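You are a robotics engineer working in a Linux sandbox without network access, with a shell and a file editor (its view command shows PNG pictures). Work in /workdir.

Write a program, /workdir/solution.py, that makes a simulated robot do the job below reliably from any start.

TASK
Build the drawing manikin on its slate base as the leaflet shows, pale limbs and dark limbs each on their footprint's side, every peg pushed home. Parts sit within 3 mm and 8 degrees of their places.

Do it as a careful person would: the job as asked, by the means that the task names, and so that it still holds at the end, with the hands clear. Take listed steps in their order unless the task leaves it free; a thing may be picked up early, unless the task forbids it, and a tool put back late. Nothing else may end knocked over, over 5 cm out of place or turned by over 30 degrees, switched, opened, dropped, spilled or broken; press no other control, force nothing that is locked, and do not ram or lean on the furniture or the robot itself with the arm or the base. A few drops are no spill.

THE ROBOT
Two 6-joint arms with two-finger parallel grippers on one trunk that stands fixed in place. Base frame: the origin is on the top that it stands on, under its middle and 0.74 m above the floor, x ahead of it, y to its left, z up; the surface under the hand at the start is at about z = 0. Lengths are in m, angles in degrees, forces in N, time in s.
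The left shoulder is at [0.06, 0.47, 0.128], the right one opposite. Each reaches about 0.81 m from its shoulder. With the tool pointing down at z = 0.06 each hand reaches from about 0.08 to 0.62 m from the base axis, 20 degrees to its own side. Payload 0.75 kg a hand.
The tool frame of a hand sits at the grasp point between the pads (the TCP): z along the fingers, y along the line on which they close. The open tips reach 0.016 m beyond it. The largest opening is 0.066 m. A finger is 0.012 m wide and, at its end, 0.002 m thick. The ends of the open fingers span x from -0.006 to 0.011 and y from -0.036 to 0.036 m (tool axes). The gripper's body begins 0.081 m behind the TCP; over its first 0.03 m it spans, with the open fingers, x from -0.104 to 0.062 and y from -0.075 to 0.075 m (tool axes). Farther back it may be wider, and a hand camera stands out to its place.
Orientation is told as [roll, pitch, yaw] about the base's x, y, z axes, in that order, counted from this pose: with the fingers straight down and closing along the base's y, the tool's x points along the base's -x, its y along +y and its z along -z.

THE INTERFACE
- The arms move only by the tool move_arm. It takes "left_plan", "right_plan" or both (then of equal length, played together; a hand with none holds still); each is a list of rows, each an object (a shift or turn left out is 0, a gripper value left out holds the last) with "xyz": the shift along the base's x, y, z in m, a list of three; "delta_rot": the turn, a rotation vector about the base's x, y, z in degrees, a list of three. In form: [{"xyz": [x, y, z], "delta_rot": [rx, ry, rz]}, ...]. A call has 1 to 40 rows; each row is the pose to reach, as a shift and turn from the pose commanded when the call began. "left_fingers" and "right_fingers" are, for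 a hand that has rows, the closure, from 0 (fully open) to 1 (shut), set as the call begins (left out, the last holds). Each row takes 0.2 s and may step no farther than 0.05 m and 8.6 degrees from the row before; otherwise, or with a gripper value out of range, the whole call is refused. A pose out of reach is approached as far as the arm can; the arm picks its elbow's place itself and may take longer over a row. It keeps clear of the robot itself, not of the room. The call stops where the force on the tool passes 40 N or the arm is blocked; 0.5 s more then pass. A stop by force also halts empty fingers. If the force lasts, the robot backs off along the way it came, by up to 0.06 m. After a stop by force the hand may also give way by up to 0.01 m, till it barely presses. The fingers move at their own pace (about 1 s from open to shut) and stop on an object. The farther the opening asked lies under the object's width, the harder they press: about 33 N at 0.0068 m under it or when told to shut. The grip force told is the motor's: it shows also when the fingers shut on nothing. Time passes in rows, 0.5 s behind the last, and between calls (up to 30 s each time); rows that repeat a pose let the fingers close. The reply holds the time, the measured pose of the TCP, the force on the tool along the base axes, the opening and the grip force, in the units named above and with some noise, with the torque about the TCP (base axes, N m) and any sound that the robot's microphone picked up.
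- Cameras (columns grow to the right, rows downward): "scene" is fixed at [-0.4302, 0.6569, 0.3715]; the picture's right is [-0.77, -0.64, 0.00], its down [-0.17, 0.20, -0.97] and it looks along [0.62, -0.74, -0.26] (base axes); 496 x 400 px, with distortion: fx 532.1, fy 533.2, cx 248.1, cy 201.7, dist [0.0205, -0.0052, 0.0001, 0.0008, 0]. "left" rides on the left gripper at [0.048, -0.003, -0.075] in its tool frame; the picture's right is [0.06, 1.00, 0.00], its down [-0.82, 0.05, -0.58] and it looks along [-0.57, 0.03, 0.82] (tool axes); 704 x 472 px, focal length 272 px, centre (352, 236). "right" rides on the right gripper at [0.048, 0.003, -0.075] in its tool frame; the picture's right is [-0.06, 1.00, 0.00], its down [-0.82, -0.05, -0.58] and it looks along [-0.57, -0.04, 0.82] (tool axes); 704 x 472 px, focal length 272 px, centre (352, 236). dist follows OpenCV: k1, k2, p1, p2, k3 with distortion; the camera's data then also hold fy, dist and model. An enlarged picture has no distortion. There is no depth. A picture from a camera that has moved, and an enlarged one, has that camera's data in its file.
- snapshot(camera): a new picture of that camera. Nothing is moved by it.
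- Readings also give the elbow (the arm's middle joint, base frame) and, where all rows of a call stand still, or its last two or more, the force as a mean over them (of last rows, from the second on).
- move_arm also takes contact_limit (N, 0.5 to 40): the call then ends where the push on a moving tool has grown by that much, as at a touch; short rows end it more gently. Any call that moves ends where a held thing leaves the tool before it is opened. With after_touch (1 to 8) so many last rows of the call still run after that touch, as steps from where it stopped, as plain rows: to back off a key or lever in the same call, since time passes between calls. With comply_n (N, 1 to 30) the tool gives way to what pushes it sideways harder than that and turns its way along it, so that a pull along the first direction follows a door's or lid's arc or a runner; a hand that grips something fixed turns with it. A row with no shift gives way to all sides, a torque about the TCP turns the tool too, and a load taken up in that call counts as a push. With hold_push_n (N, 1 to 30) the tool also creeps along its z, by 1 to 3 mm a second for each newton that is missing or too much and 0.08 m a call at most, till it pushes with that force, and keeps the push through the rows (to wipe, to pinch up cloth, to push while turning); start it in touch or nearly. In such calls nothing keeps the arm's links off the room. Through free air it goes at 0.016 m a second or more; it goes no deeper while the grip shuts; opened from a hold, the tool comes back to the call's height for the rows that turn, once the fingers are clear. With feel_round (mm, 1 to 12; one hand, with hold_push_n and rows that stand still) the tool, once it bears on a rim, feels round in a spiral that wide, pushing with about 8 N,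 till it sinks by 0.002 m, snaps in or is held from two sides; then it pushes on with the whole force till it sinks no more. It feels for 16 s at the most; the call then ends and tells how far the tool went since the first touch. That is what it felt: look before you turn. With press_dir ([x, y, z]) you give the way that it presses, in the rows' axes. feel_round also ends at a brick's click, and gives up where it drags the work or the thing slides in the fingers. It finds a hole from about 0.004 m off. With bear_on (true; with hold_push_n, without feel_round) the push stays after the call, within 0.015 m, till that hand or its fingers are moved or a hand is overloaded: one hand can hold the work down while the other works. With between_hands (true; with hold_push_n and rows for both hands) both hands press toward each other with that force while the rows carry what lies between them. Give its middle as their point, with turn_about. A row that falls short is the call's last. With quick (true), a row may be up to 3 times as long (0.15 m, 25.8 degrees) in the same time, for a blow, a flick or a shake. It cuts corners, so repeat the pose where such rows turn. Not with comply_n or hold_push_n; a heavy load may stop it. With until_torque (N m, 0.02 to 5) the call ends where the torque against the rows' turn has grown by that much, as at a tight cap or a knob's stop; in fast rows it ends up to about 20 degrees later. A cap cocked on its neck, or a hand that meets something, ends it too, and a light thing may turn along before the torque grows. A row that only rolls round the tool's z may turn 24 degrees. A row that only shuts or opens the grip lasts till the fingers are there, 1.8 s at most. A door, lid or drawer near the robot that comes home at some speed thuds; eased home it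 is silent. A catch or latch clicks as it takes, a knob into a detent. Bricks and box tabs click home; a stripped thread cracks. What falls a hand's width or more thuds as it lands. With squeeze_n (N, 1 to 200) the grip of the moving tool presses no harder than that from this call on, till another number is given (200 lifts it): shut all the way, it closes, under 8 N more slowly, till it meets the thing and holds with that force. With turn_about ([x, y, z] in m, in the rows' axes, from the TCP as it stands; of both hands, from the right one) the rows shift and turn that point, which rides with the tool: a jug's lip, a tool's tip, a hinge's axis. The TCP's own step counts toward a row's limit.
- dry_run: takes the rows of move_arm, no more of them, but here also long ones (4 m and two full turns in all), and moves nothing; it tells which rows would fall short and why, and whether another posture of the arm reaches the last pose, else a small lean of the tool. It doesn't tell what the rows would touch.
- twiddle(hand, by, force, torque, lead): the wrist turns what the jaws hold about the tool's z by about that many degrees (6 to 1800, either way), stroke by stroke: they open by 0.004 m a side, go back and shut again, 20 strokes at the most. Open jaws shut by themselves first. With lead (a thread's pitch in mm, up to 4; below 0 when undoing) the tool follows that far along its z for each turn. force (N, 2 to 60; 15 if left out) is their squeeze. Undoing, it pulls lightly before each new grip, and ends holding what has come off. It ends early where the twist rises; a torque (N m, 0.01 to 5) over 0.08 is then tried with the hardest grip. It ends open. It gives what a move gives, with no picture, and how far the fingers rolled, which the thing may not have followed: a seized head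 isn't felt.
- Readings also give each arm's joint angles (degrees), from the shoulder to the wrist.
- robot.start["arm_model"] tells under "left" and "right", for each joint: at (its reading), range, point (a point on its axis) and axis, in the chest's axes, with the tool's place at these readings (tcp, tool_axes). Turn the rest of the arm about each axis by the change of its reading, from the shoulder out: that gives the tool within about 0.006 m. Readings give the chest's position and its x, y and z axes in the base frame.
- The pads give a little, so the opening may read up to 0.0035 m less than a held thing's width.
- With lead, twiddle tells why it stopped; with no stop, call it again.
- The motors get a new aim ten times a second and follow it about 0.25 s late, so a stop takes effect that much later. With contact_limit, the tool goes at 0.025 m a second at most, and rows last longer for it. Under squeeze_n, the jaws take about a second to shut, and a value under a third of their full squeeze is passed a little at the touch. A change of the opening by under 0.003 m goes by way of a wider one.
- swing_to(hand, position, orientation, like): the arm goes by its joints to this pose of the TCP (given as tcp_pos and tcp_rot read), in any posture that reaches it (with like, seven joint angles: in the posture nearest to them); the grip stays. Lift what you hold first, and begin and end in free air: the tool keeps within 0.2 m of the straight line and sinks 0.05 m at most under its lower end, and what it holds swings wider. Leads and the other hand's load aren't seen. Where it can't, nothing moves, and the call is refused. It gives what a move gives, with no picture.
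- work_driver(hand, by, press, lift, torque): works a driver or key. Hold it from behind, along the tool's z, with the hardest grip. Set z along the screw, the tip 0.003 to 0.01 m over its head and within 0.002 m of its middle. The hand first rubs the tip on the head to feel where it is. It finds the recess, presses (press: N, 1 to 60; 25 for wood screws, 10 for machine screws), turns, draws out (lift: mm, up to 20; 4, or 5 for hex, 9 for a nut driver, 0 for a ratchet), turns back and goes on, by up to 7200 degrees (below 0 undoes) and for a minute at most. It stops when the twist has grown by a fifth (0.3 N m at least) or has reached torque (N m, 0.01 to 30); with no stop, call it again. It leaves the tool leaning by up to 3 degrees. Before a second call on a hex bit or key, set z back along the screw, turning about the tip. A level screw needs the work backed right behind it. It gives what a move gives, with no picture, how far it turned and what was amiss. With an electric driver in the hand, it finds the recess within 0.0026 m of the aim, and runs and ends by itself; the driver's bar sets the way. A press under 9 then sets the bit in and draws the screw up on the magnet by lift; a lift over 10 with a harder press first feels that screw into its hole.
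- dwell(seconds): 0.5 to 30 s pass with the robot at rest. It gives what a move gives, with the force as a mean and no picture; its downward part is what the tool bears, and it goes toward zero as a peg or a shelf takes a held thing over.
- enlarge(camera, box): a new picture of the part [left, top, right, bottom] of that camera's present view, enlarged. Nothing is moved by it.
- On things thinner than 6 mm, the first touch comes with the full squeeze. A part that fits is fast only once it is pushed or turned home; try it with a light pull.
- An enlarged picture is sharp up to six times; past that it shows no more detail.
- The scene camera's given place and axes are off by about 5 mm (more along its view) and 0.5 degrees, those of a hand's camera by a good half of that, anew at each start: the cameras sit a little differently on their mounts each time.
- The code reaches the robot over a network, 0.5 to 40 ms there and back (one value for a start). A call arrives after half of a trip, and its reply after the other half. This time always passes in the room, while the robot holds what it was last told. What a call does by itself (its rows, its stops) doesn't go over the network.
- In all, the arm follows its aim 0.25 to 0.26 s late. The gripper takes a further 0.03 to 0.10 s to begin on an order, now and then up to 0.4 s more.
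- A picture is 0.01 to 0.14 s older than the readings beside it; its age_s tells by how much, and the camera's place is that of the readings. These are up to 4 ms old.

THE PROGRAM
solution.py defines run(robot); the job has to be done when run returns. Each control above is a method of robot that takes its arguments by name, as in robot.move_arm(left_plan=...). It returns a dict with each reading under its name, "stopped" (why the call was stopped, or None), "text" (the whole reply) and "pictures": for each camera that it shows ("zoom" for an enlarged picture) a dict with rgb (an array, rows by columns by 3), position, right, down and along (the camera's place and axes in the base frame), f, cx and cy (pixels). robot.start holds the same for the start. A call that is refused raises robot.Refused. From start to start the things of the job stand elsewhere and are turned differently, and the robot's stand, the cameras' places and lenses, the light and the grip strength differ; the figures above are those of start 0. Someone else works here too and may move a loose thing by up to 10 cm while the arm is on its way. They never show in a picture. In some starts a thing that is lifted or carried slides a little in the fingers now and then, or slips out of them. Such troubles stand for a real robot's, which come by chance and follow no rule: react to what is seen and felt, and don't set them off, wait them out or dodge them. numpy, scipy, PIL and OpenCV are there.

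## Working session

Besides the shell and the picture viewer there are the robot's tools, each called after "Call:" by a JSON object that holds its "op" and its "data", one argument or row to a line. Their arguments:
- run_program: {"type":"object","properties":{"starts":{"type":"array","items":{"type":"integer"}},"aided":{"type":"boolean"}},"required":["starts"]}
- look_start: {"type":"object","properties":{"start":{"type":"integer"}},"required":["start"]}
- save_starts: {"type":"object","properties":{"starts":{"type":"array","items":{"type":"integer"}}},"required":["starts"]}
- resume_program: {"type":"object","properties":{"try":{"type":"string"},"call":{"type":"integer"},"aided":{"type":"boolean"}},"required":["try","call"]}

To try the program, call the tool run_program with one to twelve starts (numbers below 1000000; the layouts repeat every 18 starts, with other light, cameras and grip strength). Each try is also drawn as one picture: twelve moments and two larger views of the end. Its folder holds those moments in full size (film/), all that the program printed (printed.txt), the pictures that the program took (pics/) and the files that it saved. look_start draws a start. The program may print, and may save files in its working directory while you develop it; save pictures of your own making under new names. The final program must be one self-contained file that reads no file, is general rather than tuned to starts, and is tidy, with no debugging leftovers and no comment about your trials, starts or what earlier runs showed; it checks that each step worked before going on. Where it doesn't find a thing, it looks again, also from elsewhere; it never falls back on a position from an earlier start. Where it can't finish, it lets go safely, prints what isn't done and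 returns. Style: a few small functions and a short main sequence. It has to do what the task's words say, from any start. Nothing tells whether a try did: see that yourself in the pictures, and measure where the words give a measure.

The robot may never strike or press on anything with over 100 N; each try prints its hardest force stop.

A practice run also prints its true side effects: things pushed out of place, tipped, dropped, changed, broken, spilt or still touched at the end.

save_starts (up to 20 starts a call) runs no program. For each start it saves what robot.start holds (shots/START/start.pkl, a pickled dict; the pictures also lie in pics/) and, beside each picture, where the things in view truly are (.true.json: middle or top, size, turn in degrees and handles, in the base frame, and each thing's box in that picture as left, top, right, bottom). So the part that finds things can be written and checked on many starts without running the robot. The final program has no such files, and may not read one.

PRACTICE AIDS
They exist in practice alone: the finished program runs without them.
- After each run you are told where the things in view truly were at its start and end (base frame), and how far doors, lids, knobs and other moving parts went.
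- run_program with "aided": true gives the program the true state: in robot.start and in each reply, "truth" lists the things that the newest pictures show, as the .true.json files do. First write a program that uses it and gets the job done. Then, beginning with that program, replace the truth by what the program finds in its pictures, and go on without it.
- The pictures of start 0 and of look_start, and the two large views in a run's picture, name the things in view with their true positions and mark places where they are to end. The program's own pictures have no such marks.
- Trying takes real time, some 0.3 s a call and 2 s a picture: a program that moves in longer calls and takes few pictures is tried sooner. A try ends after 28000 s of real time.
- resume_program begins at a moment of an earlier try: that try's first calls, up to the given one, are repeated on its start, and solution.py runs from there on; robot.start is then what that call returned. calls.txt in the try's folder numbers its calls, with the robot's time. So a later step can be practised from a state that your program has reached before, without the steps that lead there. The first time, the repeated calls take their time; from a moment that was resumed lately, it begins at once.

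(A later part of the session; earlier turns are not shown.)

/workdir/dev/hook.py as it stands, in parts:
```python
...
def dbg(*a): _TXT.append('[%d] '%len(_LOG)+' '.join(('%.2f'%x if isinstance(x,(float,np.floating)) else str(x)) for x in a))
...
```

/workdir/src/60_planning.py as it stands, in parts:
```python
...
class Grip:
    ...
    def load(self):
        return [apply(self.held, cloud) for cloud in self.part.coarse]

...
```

```bash
cd /workdir && for s in 59 66; do echo "## $s"; grep -m3 -B6 "TROUBLE the .*short" runs/039_start$s/dbg.txt | cut -c1-200; done; grep -B2 "NOTE.*reach" runs/039_start70/dbg.txt | cut -c1-200; grep "] grip right" runs/039_start70/dbg.txt | sed -n 5,9p
```

```text
## 59
[635] down [-0.17 -0.66  5.04  0.36  0.02  0.26] 0.70 [6.5, -10.8, 11.0] tilt 0
[636] sunk 0.44 5.04 0.80 tilt 0
[637] down [ 0.1  -0.2   2.51 -0.15  0.08  0.12] 0.00 [0.2, 0.5, 2.7] tilt 0
[638] down [ 0.12  0.25 -1.03  0.09 -0.16 -0.19] 0.00 [5.4, -10.2, 11.6] tilt 0
[640] sunk 0.47 -0.82 0.81 tilt 0
[642] NOTE move_arm {'left hand out of reach, approached as far as the arm can': 'row 8 (row 8: joint 5 at its end (1 is at the shoulder); short by 0.009 m and 0.0 degrees)'}
[642] TROUBLE the left hand falls short
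[644] NOTE move_arm {'left hand out of reach, approached as far as the arm can': 'row 1 (row 1: joint 5 at its end (1 is at the shoulder); short by 0.009 m and 0.0 degrees)'}
[644] TROUBLE the left hand falls short
[646] NOTE move_arm {'left hand out of reach, approached as far as the arm can': 'row 1 (row 1: joint 5 at its end (1 is at the shoulder); short by 0.008 m and 0.0 degrees)'}
[646] TROUBLE the left hand falls short
## 66
[1358] sunk -0.04 5.22 0.76 tilt 0
[1359] down [-0.9   0.18  4.02  0.46 -0.05  0.09] 0.00 [-0.6, -1.4, 2.8] tilt 0
[1360] down [-0.75  0.57  0.78  0.07  0.22  0.16] 0.00 [1.9, 0.7, 7.3] tilt 0
[1361] down [ 0.31 -1.17  0.52 -0.12 -0.21 -0.2 ] 0.00 [8.3, 9.0, 12.4] tilt 0
[1363] sunk 0.12 0.62 0.76 tilt 0
[1365] NOTE move_arm {'right hand out of reach, approached as far as the arm can': 'row 8 (row 8: joint 5 at its end (1 is at the shoulder); short by 0.007 m and 0.0 degrees)'}
[1365] TROUBLE the right hand falls short
[1367] NOTE move_arm {'right hand out of reach, approached as far as the arm can': 'row 1 (row 1: joint 5 at its end (1 is at the shoulder); short by 0.013 m and 0.0 degrees)'}
[1367] TROUBLE the right hand falls short
[1369] NOTE move_arm {'right hand out of reach, approached as far as the arm can': 'row 1 (row 1: joint 5 at its end (1 is at the shoulder); short by 0.013 m and 0.0 degrees)'}
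[1369] TROUBLE the right hand falls short
[449] locate [ 0.98  0.64  0.1  -0.03 -0.25 -3.17] 0.82 0.99 
[452] locate [ 0.09 -0.37 -0.51  0.03 -0.14 -1.38] 0.84 0.99 
[453] NOTE move_arm {'right hand out of reach, approached as far as the arm can': "row 3 (row 3: the arm would meet the robot's body; short by 0.005 m and 1.0 degrees)"}
--
[581] locate [-0.41  0.38  0.27 -0.02 -0.05  0.03] 0.83 0.98 
[584] locate [ 0.33 -0.71 -0.6   0.04 -0.05 -1.35] 0.83 0.99 
[585] NOTE move_arm {'right hand out of reach, approached as far as the arm can': "row 2 (row 2: the arm would meet the robot's body; short by 0.006 m and 1.0 degrees)"}
--
[662] route 0.00 22.00 114.00
[664] locate [ 0.06 -0.71  0.65  0.07  0.01  0.53] 0.91 0.99 
[666] NOTE move_arm {'right hand out of reach, approached as far as the arm can': "row 5 (row 5: the arm would meet the robot's body; short by 0.007 m and 0.0 degrees)"}
[446] grip right 35.00 [  70.21   -5.18  141.62    8.76   77.73 -169.45] [78.07 -3.08 72.97 -4.11 75.11  6.39]
[578] grip right 40.00 [  66.91   -1.44  140.12   10.47   79.91 -168.57] [78.39 -6.75 79.41 -5.05 67.42  7.13]
[661] grip right 14.00 [ 84.69 -20.77 150.43  -0.48  64.13   1.39] [ 76.29  37.92  11.23  -0.36 144.69  -0.38]
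[748] grip right 30.00 [ 79.97  -6.79 142.9    2.42  73.42   4.66] [ 74.36  42.19  11.23   9.41 155.8   15.58]
[794] grip right 30.00 [  25.44   -7.04  142.13   24.29   67.27 -144.19] [77.71  1.07 67.04 -3.33 81.82  5.87]
```

```bash
cd /workdir && cat > dev/snap.py <<'EOF'
import glob,re,sys,numpy as np,collections
R=collections.defaultdict(list)
for r in sorted(g for a in sys.argv[1].split(',') for g in glob.glob('/workdir/runs/'+a+'*')):
    for s in open(r+'/dbg.txt').read().split('=====')[1:]:
        name=re.sub(r' \d+','',s.split('\n')[0]).strip();kind=name.replace('pale ','').replace('dark ','');seq=None
        if kind not in ('foot','shin','thigh','chest','neck','head'): continue
        snap=False
        for l in s.split('\n'):
            v=np.array(re.findall(r'-?\d+\.?\d*',l),float)
            if '] held' in l: seq=[];snap=False
            if seq is None: continue
            if 'snap' in l: snap=True
            if '] down' in l:
                seq.append((v[3],v[7]))
                if snap: R[kind].append((seq[-2][0],seq[-1][0],seq[-1][1],max([p for h,p in seq if h>(8 if kind=='foot' else 10.5)-3.7]),r[-11:],seq));seq=None
            elif 'MISSED' in l or '] check' in l: print(r[-11:],name,l[6:45],' '.join('%.1f/%.0f'%x for x in seq[-11:]));seq=None
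for k,v in R.items():
    a=np.array([x[:4] for x in v]);print(k,len(v),*[n+str(np.round(np.percentile(a[:,i],[0,10,50,90,100]),1)) for i,n in enumerate(('before','after','push','entrypush'))])
    if k in sys.argv[2:]:
        for x in sorted(v,key=lambda x:-x[3])[:5]+sorted(v,key=lambda x:-x[0])[:3]: print('    ',x[4],' '.join('%.1f/%.0f'%y for y in x[5] if y[0]<13))
EOF
python3 dev/snap.py 034,037,038,039 head chest neck
```

```text
/034_start9 head MISSED  11.5/0 8.2/0 7.8/0 8.0/1 7.7/2 7.7/3 7.8/4 7.7/4 7.8/4 7.9/4
/034_start9 head MISSED  11.6/0 9.6/0 9.5/0 9.3/1 9.4/2 9.5/3 9.2/4 9.2/4 9.3/4 9.2/4
/037_start7 head MISSED  19.6/0 15.0/0 14.9/0 14.7/1 14.6/2 14.4/3 14.4/4 14.4/4 14.4/4 14.4/4
038_start42 chest check [ 0.17 -0.18 -0.05 -0.01  0.2   0 12.6/0 11.4/0 10.9/0 10.9/1 10.9/1 10.9/1 10.8/1
038_start43 chest MISSED  14.9/0 11.9/0 11.9/0 11.8/1 11.7/2 11.7/3 11.7/4 11.8/4 11.6/4 11.7/4
038_start43 head MISSED  18.6/0 13.3/0 13.0/0 12.7/1 12.7/2 12.4/3 12.5/4 12.5/4 12.4/4 12.5/4
039_start54 head check [-0.39 -0.5   1.04  0.16 -0.21  0 6.5/0 5.9/2 3.6/2 2.7/2 2.7/2 2.5/4 1.5/6 -0.1/6 -0.1/6 0.0/8 -9.8/10
039_start61 head MISSED  11.2/0 9.8/1 9.6/1 8.0/2 7.9/2 7.7/3 7.7/4 7.0/4 6.8/4 6.9/4 7.0/4
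039_start61 head check [-0.91  0.04 -0.46 -0.05 -0.48  0 12.7/0 11.8/0 10.3/0 8.9/0 7.5/0 5.2/0 2.9/0 -0.8/0 -3.1/0
039_start66 chest MISSED TRUE [ 1.2  0.7 10.8  0. ] tilt  16.6/0 13.7/0 10.1/0 10.1/0 10.1/1 9.8/2 9.9/3 9.8/4 9.8/4 9.8/4 9.8/4
039_start66 chest MISSED TRUE [ 1.9 -0.5 10.8  0. ] tilt  12.8/0 10.0/0 9.1/0 9.1/0 9.1/1 9.0/2 9.0/3 9.0/4 9.2/4 9.2/4 9.0/4
foot 63 before[0.4 1.  1.7 2.9 5. ] after[-0.8  0.   0.5  1.1  1.4] push[0.  0.  0.  0.7 1.9] entrypush[0.  0.  0.  0.9 1.8]
shin 62 before[-0.2  0.3  1.   1.9  5.5] after[-1.2 -0.7 -0.   0.7  2.5] push[0.  0.  0.  1.9 1.9] entrypush[0.  0.  0.  0.9 1.8]
thigh 62 before[-0.9  0.8  1.9  2.8  4.6] after[-1.8 -0.3  0.7  1.6  3.4] push[0.  0.  0.  1.9 1.9] entrypush[0.  0.  0.  0.9 0.9]
chest 31 before[-0.8 -0.   1.4  2.7  6.6] after[-1.6 -0.7  0.2  1.   1.7] push[0.  0.  0.  1.9 1.9] entrypush[0.  0.  0.  0.9 4. ]
     038_start44 12.8/0 10.8/0 10.8/0 10.8/1 10.8/2 10.8/3 10.8/4 11.0/4 1.3/4 0.4/0
     038_start38 12.9/0 9.3/1 6.5/0 3.4/0 1.6/0 0.1/0
     038_start50 12.7/0 11.3/0 11.0/0 8.6/1 4.8/1 2.3/0 1.7/0 0.8/0
     039_start54 12.0/0 10.8/0 9.2/0 9.3/0 7.8/1 5.6/1 4.0/0 1.4/0 0.9/0 0.1/2
     /034_start0 12.4/0 10.4/0 8.8/0 6.5/0 4.0/0 1.8/0 1.5/0 0.7/2
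     037_start17 11.1/0 8.9/0 6.6/0 0.1/0
     038_start41 4.4/1 0.5/0
     /037_start7 11.4/0 9.0/0 4.7/0 3.3/0 1.7/0
neck 31 before[0.1 0.4 1.3 2.6 3.4] after[-1.  -0.5  0.3  1.6  2.5] push[0.  0.  0.  1.9 3.8] entrypush[0.  0.  0.  0.9 2.7]
     /034_start3 10.7/3 6.7/1 5.5/0 1.9/0 1.3/0
     /034_start1 12.7/0 11.9/0 11.4/0 11.0/0 10.9/1 11.2/2 6.2/3 4.6/0 2.8/0 1.6/0 1.3/0 0.4/2
     034_start15 11.3/0 10.9/0 9.3/1 2.8/1 2.6/0 1.6/2
     /034_start9 12.1/1 9.8/1 7.5/1 6.0/1 3.5/0 0.9/0 -0.3/0
     037_start17 12.0/1 10.4/1 7.8/1 6.4/0 5.0/0 2.9/0 0.9/0 0.9/0 0.7/2 -0.5/4
     039_start67 12.6/0 11.6/0 11.4/0 7.9/1 4.2/0 3.5/0 3.4/0 2.5/2
     038_start49 12.6/0 12.2/0 8.2/1 3.2/0 3.0/0 1.7/2
     038_start40 12.8/0 11.3/0 10.2/0 8.8/0 6.2/0 3.4/0 2.7/0 1.6/0
head 29 before[1.4 2.7 3.6 4.8 5.3] after[-2.2 -1.5 -0.5  0.3  1. ] push[ 3.8  7.6  7.6  9.5 11.4] entrypush[0.9 0.9 1.8 3.6 4. ]
     /034_start0 12.7/0 11.4/0 9.8/0 8.6/0 8.5/0 8.4/1 8.5/2 8.2/3 8.1/4 8.2/4 5.8/4 4.5/0 4.4/0 4.5/2 3.1/4 2.7/4 2.1/6 1.7/6 -2.2/8
     038_start42 11.9/0 10.1/0 9.3/0 8.4/0 8.4/0 8.3/1 8.1/2 7.9/3 6.8/4 7.0/0 6.9/2 6.9/4 5.9/6 5.4/6 5.3/6 4.7/8 4.6/8 3.9/10 -0.7/10
     034_start11 11.2/0 10.3/0 10.1/0 9.3/1 9.1/1 8.9/2 8.5/3 7.8/4 6.6/4 6.5/0 6.4/2 6.5/4 5.4/6 5.4/6 1.4/8 -0.2/4
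     038_start44 10.8/0 8.8/0 8.2/0 8.2/0 8.2/1 8.1/2 7.5/3 7.3/3 7.1/4 6.2/4 6.4/0 6.4/2 6.0/4 5.0/6 5.1/6 4.7/8 1.0/10
     038_start46 12.7/0 10.9/0 10.3/0 9.9/0 9.3/1 8.4/1 8.7/1 8.2/2 7.6/3 7.1/3 7.0/3 6.8/4 5.7/4 5.6/0 5.5/2 5.7/4 5.2/6 5.2/8 0.9/10
     038_start40 10.9/0 10.1/0 10.0/0 8.3/1 8.3/1 8.1/2 6.3/3 6.3/0 6.5/2 5.9/4 5.9/4 5.8/6 5.3/8 0.2/10
     038_start46 12.7/0 10.9/0 10.3/0 9.9/0 9.3/1 8.4/1 8.7/1 8.2/2 7.6/3 7.1/3 7.0/3 6.8/4 5.7/4 5.6/0 5.5/2 5.7/4 5.2/6 5.2/8 0.9/10
     038_start48 12.4/0 11.3/0 10.9/0 9.0/1 8.8/1 8.1/2 8.0/2 6.9/3 6.5/3 6.7/0 6.4/2 6.4/4 5.8/6 5.0/6 4.9/6 0.1/8
```

```bash
cd /workdir && sed -n '/===== head/,/===== pale upper/p' runs/039_start54/dbg.txt | grep -v "] route" | tail -n +6 | cut -c1-140; python3 - <<'EOF'
import pickle,glob
for r in sorted(glob.glob('/workdir/runs/039*')):
    D=pickle.load(open(r+'/log.pkl','rb'))
    print(r[-7:],[(n+1,t['centre'][2]) for n,l in enumerate(D['log']) for t in l.get('reply',{}).get('truth',[]) if t['name']=='manikin head' and t['centre'][2]>.2][-6:],set(str(l['reply'].get('heard')) for l in D['log'] if 'reply' in l))
EOF
```

```text
[387] grasp err [ 0.42  0.56 -0.08  0.24 -0.11 -0.04]
[388] width 30.20 32.00
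[392] figure [-0.38  1.19  0.8  -0.16 -0.26 -0.12] 0.78 pp(0.0,0.1,-0.2,-0.1)
[392] held [-0.17  0.06 -0.04  0.01 -0.91  0.21] 0.84
[394] figure [ 0.19 -2.47  2.37  0.07 -0.02 -0.56] 0.75 pp(0.0,0.1,-0.0,-0.5)
[394] held [ 0.01 -0.03 -0.02 -0.03 -0.04  0.17] 0.87
[395] down [ 0.66  0.34 13.86 -0.07  0.13  0.23] 0.00 [4.5, 14.4, 11.8] tilt 0
[396] down [-0.18  0.1  11.48 -0.26 -0.06 -0.26] 0.00 [5.0, 13.9, 12.2] tilt 0
[397] down [-0.77 -0.53 10.14  0.15 -0.21  0.11] 0.00 [3.8, 14.1, 11.0] tilt 0
[398] down [-0.25  0.09  9.96  0.33  0.1   0.12] 0.00 [-1.3, -1.6, -0.2] tilt 0
[399] down [ 0.74 -0.63  7.65 -0.22 -0.05 -0.03] 0.90 [2.4, 1.7, 7.1] tilt 0
[400] down [-0.72 -0.78  7.33  0.07 -0.09 -0.07] 0.90 [4.1, 12.0, 12.0] tilt 0
[401] down [ 1.3  -0.22  7.06  0.43  0.1  -0.14] 1.80 [-1.9, -5.6, 2.9] tilt 0
[402] down [ 0.81 -0.47  7.1   0.21  0.06 -0.17] 2.70 [-2.4, -8.4, -2.4] tilt 0
[403] down [ 0.31  0.11  7.02  0.05 -0.26  0.02] 3.60 [0.1, -0.1, 9.8] tilt 0
[404] down [-0.25 -0.15  6.99  0.1  -0.01  0.08] 4 [1.8, 7.5, 14.1] tilt 0
[405] down [-0.48 -0.77  6.1  -0.27  0.13  0.16] 4 [-2.0, -7.9, 0.8] tilt 0
[406] down [ 0.32 -0.51  6.54  0.16 -0.27  0.09] 0.00 [3.7, 9.7, 9.9] tilt 1
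[407] down [-1.06  0.38  5.93  0.32  0.04  0.2 ] 1.90 [-1.5, -4.0, 6.5] tilt 0
[408] down [ 0.13  0.8   3.57  0.    0.11 -0.2 ] 1.90 [0.0, -0.3, 8.2] tilt 0
[409] down [-1.09  0.02  2.69  0.2  -0.    0.1 ] 1.90 [2.9, 11.6, 13.3] tilt 0
[410] down [ 0.5   0.25  2.73  0.25 -0.26 -0.08] 1.90 [2.5, 9.8, 13.5] tilt 1
[411] down [-0.67  0.38  2.49  0.3  -0.01 -0.01] 3.80 [1.2, 8.1, 13.5] tilt 0
[412] down [-0.81 -1.06  1.47  0.39 -0.1   0.  ] 5.70 [0.5, 0.7, 10.1] tilt 0
[413] down [-0.86 -0.39 -0.06  0.17 -0.15  0.05] 5.70 [-1.2, -5.5, 13.1] tilt 0
[414] down [-0.53  0.17 -0.05  0.27 -0.16  0.04] 5.70 [1.1, 2.4, 20.9] tilt 1
[415] down [-0.42  0.16  0.01  0.41 -0.02  0.04] 7.60 [1.2, 2.2, 17.0] tilt 1
[416] down [ 0.28  1.84 -9.85 -0.96  0.25  0.04] 9.50 [1.8, 4.6, 18.5] tilt 1
[424] check [-0.39 -0.5   1.04  0.16 -0.21  0.04] 0.69 0.83 TRUE [ -1.6   1.6   1.9 164. ] tilt 6 pp(0.0,0.1,-0.1,0.1) ph(1.0,0.0,-0.1,-0.0)
[424] RESEAT
[440] down [ 0.13  0.14 -0.44  0.38 -0.15 -0.09] 0.00 [4.2, 14.8, 12.0] tilt 0
[441] down [ 0.39  1.54 -0.63  0.86 -0.31 -0.1 ] 0.00 [1.4, 4.8, 10.1] tilt 1
[442] down [ 0.85  0.81 -0.41  0.79 -0.13 -0.28] 1.90 [0.7, 2.2, 10.3] tilt 1
[443] NOTE move_arm {'heard': 'snap'}
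[443] down [ 0.65  0.05 -1.98  0.23 -0.03  0.05] 3.80 [-2.4, -9.0, 3.5] tilt 0
[451] check [-0.37 -0.54 -0.23  0.18 -0.16  0.43] 0.70 0.84 TRUE [ -1.9   0.7   0.9 165. ] tilt 4 pp(0.0,0.1,-0.0,0.4) ph(-0.2,0.1,-0.2,0.0)
[451] ===== pale upper arm 451
start54 [(783, 0.353), (784, 0.353), (785, 0.353), (786, 0.353), (787, 0.353), (788, 0.353)] {'snap', 'thud', 'None'}
start59 [(620, 0.353), (621, 0.353), (622, 0.353), (623, 0.353), (624, 0.353), (625, 0.353)] {'snap', 'None'}
start61 [] {'snap', 'None'}
start66 [(1388, 0.353)] {'snap', 'thud', 'None'}
start67 [] {'snap', 'None'}
start68 [(729, 0.353), (730, 0.353), (731, 0.353), (732, 0.353), (763, 0.353), (764, 0.353)] {'snap', 'None'}
start69 [] {'snap', 'thud', 'None'}
start70 [] {'snap', 'None'}
```

```bash
cd /workdir && python3 - <<'EOF'
import pickle,glob
for r in sorted(glob.glob('/workdir/runs/03[3479]*')):
    D=pickle.load(open(r+'/log.pkl','rb'))
    H=[(n+1,t['centre'],t['tilt']) for n,l in enumerate(D['log']) for t in l.get('reply',{}).get('truth',[]) if t['name']=='manikin head' and t['centre'][2]>.2]
    B=[t['centre'] for n,l in enumerate(D['log']) for t in l.get('reply',{}).get('truth',[]) if t['name']=='manikin base']
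    if H: print(r[-11:],H[-1],B[-1])
    if '54' in r: print([(n,round(c[2]*1000-353),t) for n,c,t in H if 394<n<455])
EOF
sed -n '/===== pale upper arm/,/stay standing/p' runs/039_start66/dbg.txt | grep -v "] route\|] seen" | awk '!/\] down/ || NR<32' | cut -c1-150 | head -75
```

```text
033_start15 (1290, [0.214, -0.057, 0.353], 0) [0.214, -0.057, 0.015]
/033_start3 (562, [0.173, 0.023, 0.353], 0) [0.173, 0.023, 0.015]
034_start15 (735, [0.214, -0.057, 0.353], 0) [0.214, -0.057, 0.015]
039_start54 (788, [0.186, -0.04, 0.353], 3) [0.185, -0.041, 0.015]
[(395, 16, 1), (396, 14, 1), (397, 13, 1), (398, 12, 1), (399, 10, 1), (400, 10, 1), (401, 10, 0), (402, 10, 0), (403, 10, 1), (404, 10, 1), (405, 9, 5), (406, 9, 5), (407, 9, 5), (408, 7, 7), (409, 6, 7), (410, 6, 7), (411, 5, 7), (412, 4, 8), (413, 4, 10), (414, 3, 10), (415, 3, 10), (416, 2, 8), (417, 2, 8), (418, 1, 6), (419, 1, 6), (420, 1, 6), (421, 1, 6), (422, 1, 6), (423, 1, 6), (424, 1, 6), (425, 1, 6), (426, 1, 6), (427, 1, 6), (428, 1, 6), (429, 1, 6), (430, 1, 6), (431, 1, 6), (432, 1, 6), (433, 1, 6), (434, 3, 5), (435, 3, 5), (436, 3, 5), (437, 2, 5), (438, 3, 5), (439, 3, 5), (440, 2, 4), (441, 2, 4), (442, 1, 4), (443, 0, 5), (444, 0, 5), (445, 0, 4), (446, 0, 4), (447, 0, 4), (448, 0, 4), (449, 0, 4), (450, 0, 4), (451, 0, 4), (452, 0, 4), (453, 0, 4), (454, 0, 4)]
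039_start59 (625, [0.179, 0.04, 0.353], 1) [0.18, 0.04, 0.015]
039_start66 (1388, [0.21, -0.058, 0.353], 0) [0.21, -0.058, 0.015]
039_start68 (764, [0.167, 0.006, 0.353], 0) [0.168, 0.006, 0.015]
[492] ===== pale upper arm 492
[492] costs [ 5.08 12.23   inf   inf]
[494] grip left 25.00 [-80.03  -6.48 143.97  -1.32  17.53   2.1 ] [-73.37  15.76  56.25  -0.59  83.08   2.18]
[496] locate [ 0.52 -0.72  0.52 -0.01 -0.01  0.29] 0.91 0.98 vs truth [ 6.5 -2.   0.4  0.   0.   0.3] tilt 0
[499] locate [-0.23 -0.27 -0.5   0.15  0.03  0.02] 0.90 0.98 vs truth [ 6.3 -2.3 -0.1  0.2  0.   0.4] tilt 0
[500] grasp err [-0.51 -0.5   0.43 -0.19  0.06 -0.13]
[501] width 22.50 24.00
[505] figure [-1.31 -1.47 -0.05  0.21 -0.29  0.21] 0.88 pp(0.0,0.1,0.0,0.1)
[505] held [ 0.09 -0.07 -0.09  0.28 -0.02  0.66] 0.90
[507] figure [ 0.03  0.09  0.13 -0.03  0.06  0.02] 0.87 pp(0.0,-0.1,-0.0,-0.1)
[507] held [ 0.12  0.02  0.02  0.19  0.29 -0.05] 0.84
[508] down [-0.42  0.94 20.43  0.06 -0.1  -0.09] 0.00 [6.2, -20.2, 12.0] tilt 0
[509] down [ 0.21 -1.08 15.64  0.05 -0.08 -0.05] 0.00 [5.8, -18.3, 10.7] tilt 0
[510] down [-0.08 -0.26 15.37 -0.15 -0.13 -0.12] 0.00 [5.4, -17.9, 10.7] tilt 0
[511] down [-0.57  1.28 14.95  0.01  0.11  0.19] 0.70 [-1.4, 4.2, -3.1] tilt 2
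[512] down [-0.51  0.03 14.88 -0.17 -0.04 -0.06] 1.40 [-3.8, 12.0, -0.1] tilt 1
[513] down [ 0.72  0.12 12.77  0.16  0.24 -0.04] 2 [-3.0, 10.3, -1.4] tilt 2
[514] down [ 0.12  0.18 11.35  0.05 -0.06  0.01] 2 [5.2, -16.1, 11.5] tilt 3
[515] down [-0.31  0.1  11.45 -0.09 -0.13 -0.11] 0.00 [4.7, -15.5, 9.0] tilt 3
[516] down [-0.18 -0.85 11.55 -0.27 -0.17  0.2 ] 0.65 [2.2, -7.4, 5.6] tilt 3
[517] down [ 0.69  0.76 11.29 -0.18  0.23  0.24] 1.30 [1.8, -7.3, 4.1] tilt 3
[518] down [-0.21  0.12  8.88  0.33 -0.1  -0.07] 1.50 [-2.4, 7.7, 2.8] tilt 4
[519] down [-0.39  0.35  8.76 -0.19 -0.14 -0.07] 1.50 [4.5, -15.6, 11.8] tilt 4
[520] down [-0.26 -0.48  8.75 -0.58  0.13 -0.01] 1.50 [-3.1, 9.7, 0.5] tilt 4
[521] down [ 0.02 -0.05  8.66 -0.18 -0.14  0.03] 1.50 [-2.7, 9.6, 2.6] tilt 4
[523] NOTE move_arm {'heard': 'thud'}
[528] check [-0.19 -0.64  0.42  0.11 -0.56 -0.62] 0.87 0.05 TRUE [ -89.5    9.1 -293.   175. ] tilt 174 pp(0.0,-0.1,0.1,-0.1) pu(0.1,0.1,-0.4,-0.5)
[528] TROUBLE the pale upper arm has come off
[532] check [ 0.22  0.09 -0.23  0.03  0.22  0.66] 0.78 0.86 TRUE [0.  0.  0.8 0. ] tilt 0 pp(-0.0,0.0,0.2,0.6) pc(-0.2,0.0,0.0,0.1)
[532] ===== pale upper arm 532
[540] fallen pale upper arm 0.80 172.08 vs truth mid [ 5.7 -2.2 -0.9] tilt 174
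[546] examined pale upper arm 0.87 165.56 vs truth mid [ 4.8 -2.6  0.2] tilt 174
[549] grip left 134.14 [-86.45  30.94  91.31  32.4   70.61 154.78] [-91.61  37.33  89.33 127.18 116.07 -16.61]
[551] locate [-0.34 -1.1   0.92 -0.15 -0.53 -0.21] 0.80 0.95 vs truth mid [ 4.4 -3.8  1.2] tilt 174
[554] locate [ 0.42  0.27 -0.15  0.01 -0.17  0.03] 0.73 0.96 vs truth mid [ 4.9 -3.5  1. ] tilt 174
[555] grasp err [-0.12 -0.45 -0.46 -0.18 -0.06 -0.2 ]
[556] width 16.10 18.00
[557] put left 89.68 [-41.4   13.38 125.97 -27.38  80.02 -91.01] [163.73 278.95  20.94]
[570] MOVED pale manikin upper arm [140 261  27] [139 257  18] -108.00 -107.00 115
[578] examined pale upper arm 0.93 115.63 vs truth mid [ 5.9 -1.9 -0. ] tilt 115
[581] grip left 80.06 [-100.54   -4.43  147.85   47.65   53.12  -30.09] [-98.11  29.49  65.06  78.46 105.87 171.57]
[583] locate [ 0.56 -0.13  0.72  0.71  0.58  0.2 ] 0.89 0.97 vs truth mid [ 6.5 -2.   0.6] tilt 115
[586] locate [ 0.39 -0.17 -0.72 -0.42 -0.13 -0.04] 0.89 0.98 vs truth mid [ 6.9 -2.3  0. ] tilt 115
[593] grasp err [-0.44 -1.27  0.74 -0.29 -0.06 -0.12]
[594] width 15.90 18.00
[595] put left 28.91 [-41.1   10.28 139.04 -43.91  71.71  56.55] [ 91.96 276.94  16.02]
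[607] MOVED pale manikin upper arm [ 93 253  24] [ 76 245  18] -65.00 -60.00 115
[615] examined pale upper arm 0.93 114.90 vs truth mid [ 5.1 -2.7 -0.1] tilt 115
[618] grip left 80.15 [-99.72  12.93 123.63  17.96  77.17 -51.36] [-98.48  26.24  70.48  78.56 101.86 169.46]
[620] locate [0.46 0.37 1.04 0.54 0.09 0.12] 0.92 0.97 vs truth mid [ 5.6 -2.3  0.7] tilt 115
[623] locate [ 0.15 -0.17 -0.57 -0.46 -0.23 -0.19] 0.88 0.98 vs truth mid [ 5.7 -2.5  0.3] tilt 115
[630] grasp err [-0.88 -1.75  1.22 -0.42  0.11 -0.23]
[631] MOVED pale manikin forearm [170 123  42] [173 126  42] -81.00 -81.00 0
[631] MOVED pale manikin hand [ 50 176  28] [ 55 180  28] -82.00 -84.00 7
[631] width 16.20 18.00
[632] put left 33.51 [-42.62  17.23 123.67 -27.59  81.02  54.6 ] [150.73 284.24  15.92]
[647] MOVED pale manikin upper arm [143 261  24] [129 257  18] -77.00 -74.00 115
[655] examined pale upper arm 0.93 114.89 vs truth mid [ 5.2 -2.   0.1] tilt 115
[658] grip left 85.03 [-93.16   2.7  135.18  28.12  64.   -37.25] [-98.36  30.13  67.51  82.65 106.39 170.29]
[660] locate [ 0.28  0.46  0.8   0.4  -0.24  0.09] 0.92 0.97 vs truth mid [ 5.6 -1.5  0.7] tilt 115
[663] locate [-0.02 -0.21 -0.04 -0.06  0.23 -0.06] 0.90 0.98 vs truth mid [ 5.5 -1.7  0.7] tilt 115
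[664] grasp err [-0.41 -0.91  0.05 -0.16  0.08 -0.08]
[665] width 16.10 18.00
[666] put left 33.51 [-45.55  14.13 132.53 -38.14  76.74  58.26] [ 97.56 277.65  16.51]
[679] MOVED pale manikin upper arm [ 91 252  23] [ 75 248  18] -78.00 -73.00 115
[686] examined pale upper arm 0.93 114.85 vs truth mid [ 6.3 -1.8 -0.4] tilt 115
[689] grip left 80.15 [-113.82    0.06  141.45   35.88   61.69  119.49] [-95.23  48.52  31.26  84.88 121.32   8.13]
[691] locate [ 0.   -1.17  0.26  0.74  0.1   0.41] 0.90 0.96 vs truth mid [ 6.5 -2.9 -0.5] tilt 115
[694] locate [ 0.65  0.34 -0.15 -1.23  0.28 -0.46] 0.86 0.98 vs truth mid [ 6.9 -2.6  0. ] tilt 115
[701] grasp err [-0.   -0.92  0.77  0.03  0.13 -0.15]
[702] width 15.90 18.00
[703] put left 33.50 [ -42.45   16.05  124.75  -26.12   80.64 -105.91] [161.56 281.    15.93]
[720] MOVED pale manikin upper arm [142 262  23] [125 267  18] -107.00 -104.00 115
[728] examined pale upper arm 0.94 114.69 vs truth mid [ 5.3 -2.4 -0. ] tilt 115
[728] TROUBLE the pale upper arm does not stay standing
```

```bash
cd /workdir && for s in 70 66 54; do echo "## $s"; sed -n '/injected/,$p' runs/039_start$s/dbg.txt | grep -v "] route\|] seen\|] check\|] fallen\|=====" | grep -B3 "TROUBLE.*\(left the tool\|did not close\)" | cut -c1-130; done; python3 - <<'EOF'
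import pickle
L=pickle.load(open('/workdir/runs/039_start70/log.pkl','rb'))['log']
for n in (444,445,446,577,578,660,661):
    l=L[n-1];print(n,l['name'],{k:str(v)[:330] for k,v in l['reply'].items() if k not in('text','pics','truth')})
L=pickle.load(open('/workdir/runs/039_start59/log.pkl','rb'))['log']
print([L[n-1]['reply']['left_joint angles'] for n in (641,642,644,646)])
EOF
```

```text
## 70
[1049] down [ 0.76 -1.15  3.79 -0.26 -0.28  0.08] 0.00 [2.0, -1.2, 4.5] tilt 0
[1050] down [ 0.61 -0.9   0.43 -0.16 -0.18  0.01] 0.00 [1.5, 0.4, 5.1] tilt 0
[1051] NOTE move_arm {'stopped': 'stopped in row 1 (left hand): the held thing left the tool; the commanded pose is now the measur
[1051] TROUBLE stopped in row 1 (left hand): the held thing left the tool; the commanded pose is now the measured one
--
[1062] down [ 0.72 -1.01 -4.12 -0.07  0.03  0.02] 0.00 [-1.3, 2.9, 2.8] tilt 0
[1063] MOVED pale manikin hand [120 210  28] [ 35 214  19] -122.00 65.00 86
[1063] NOTE move_arm {'stopped': 'stopped in row 2 (left hand): the held thing left the tool; the commanded pose is now the measur
[1063] TROUBLE stopped in row 2 (left hand): the held thing left the tool; the commanded pose is now the measured one
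--
[1097] locate [-0.71  0.34  1.6  -0.55 -1.2  -0.09] 0.77 0.99 vs truth mid [ 2.8 -3.   0.9] tilt 98
[1104] grasp err [-1.66 -0.38  1.3  -0.18 -0.14 -0.5 ]
[1105] width 30.40 26.50
[1106] TROUBLE the fingers did not close on the pale hand as they should
--
[1140] locate [-0.8   0.09  1.93 -0.53 -1.92 -0.01] 0.76 0.99 vs truth mid [ 2.8 -3.   0.8] tilt 98
[1147] grasp err [-1.38 -0.61  1.65 -0.16  0.1  -0.21]
[1148] width 37.60 26.50
[1149] TROUBLE the fingers did not close on the pale hand as they should
--
[1202] locate [-0.66 -0.    2.08 -0.22 -2.32  0.  ] 0.76 0.99 vs truth mid [ 3.  -3.1  1. ] tilt 98
[1209] grasp err [-0.29 -0.43  1.   -0.18 -0.22 -0.25]
[1210] width 36.60 26.50
[1211] TROUBLE the fingers did not close on the pale hand as they should
## 66
[1207] down [ 0.37 -0.34 -4.03  0.11  0.02 -0.17] 0.00 [-4.2, 5.9, 3.9] tilt 0
[1208] MOVED pale manikin hand [ 99 212  28] [ 92 212  28] -133.00 -177.00 0
[1208] NOTE move_arm {'stopped': 'stopped in row 1 (left hand): the held thing left the tool; the commanded pose is now the measur
[1208] TROUBLE stopped in row 1 (left hand): the held thing left the tool; the commanded pose is now the measured one
## 54
[670] down [-0.7  -0.41  1.46 -0.33  0.12  0.09] 0.00 [-2.2, -1.7, 4.0] tilt 0
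[671] MOVED pale manikin hand [119 213  28] [148 217  14] -62.00 -68.00 98
[671] NOTE move_arm {'stopped': 'stopped in row 1 (left hand): the held thing left the tool; the commanded pose is now the measure
[671] TROUBLE stopped in row 1 (left hand): the held thing left the tool; the commanded pose is now the measured one
444 dry_run {'stopped': 'None', 'right hand would fall short': "row 12, 13, 14, 15, 16 (row 12: the arm would meet the robot's body; short by 0.019 m and 0.0 degrees; no clear posture reaches the last pose from here; it does with the tool turned by [-6.0, -25.0, 15.0] degrees about the base axes)"}
445 dry_run {'stopped': 'None', 'right hand would fall short': "row 12, 13, 14, 15, 16 (row 12: the arm would meet the robot's body; short by 0.02 m and 0.0 degrees; no clear posture reaches the last pose from here; it does with the tool turned by [-9.0, 22.0, -18.0] degrees about the base axes)"}
446 dry_run {'stopped': 'None', 'every row is in reach': ''}
577 dry_run {'stopped': 'None', 'right hand would fall short': "row 12, 13, 14, 15, 16 (row 12: the arm would meet the robot's body; short by 0.003 m and 0.0 degrees; no clear posture reaches the last pose from here; it does with the tool turned by [2.0, -14.0, 6.0] degrees about the base axes)"}
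578 dry_run {'stopped': 'None', 'every row is in reach': ''}
660 dry_run {'stopped': 'None', 'every row is in reach': ''}
661 dry_run {'stopped': 'None', 'every row is in reach': ''}
[[62.1, -2.5, 0.0, 63.6, 9.3, 102.4, -35.8], [59.5, 10.7, 0.0, 26.2, 12.8, 126.2, -31.6], [59.3, 10.7, 0.0, 26.3, 13.2, 126.2, -31.0], [59.0, 9.9, 0.0, 26.5, 13.5, 126.1, -31.0]]
```

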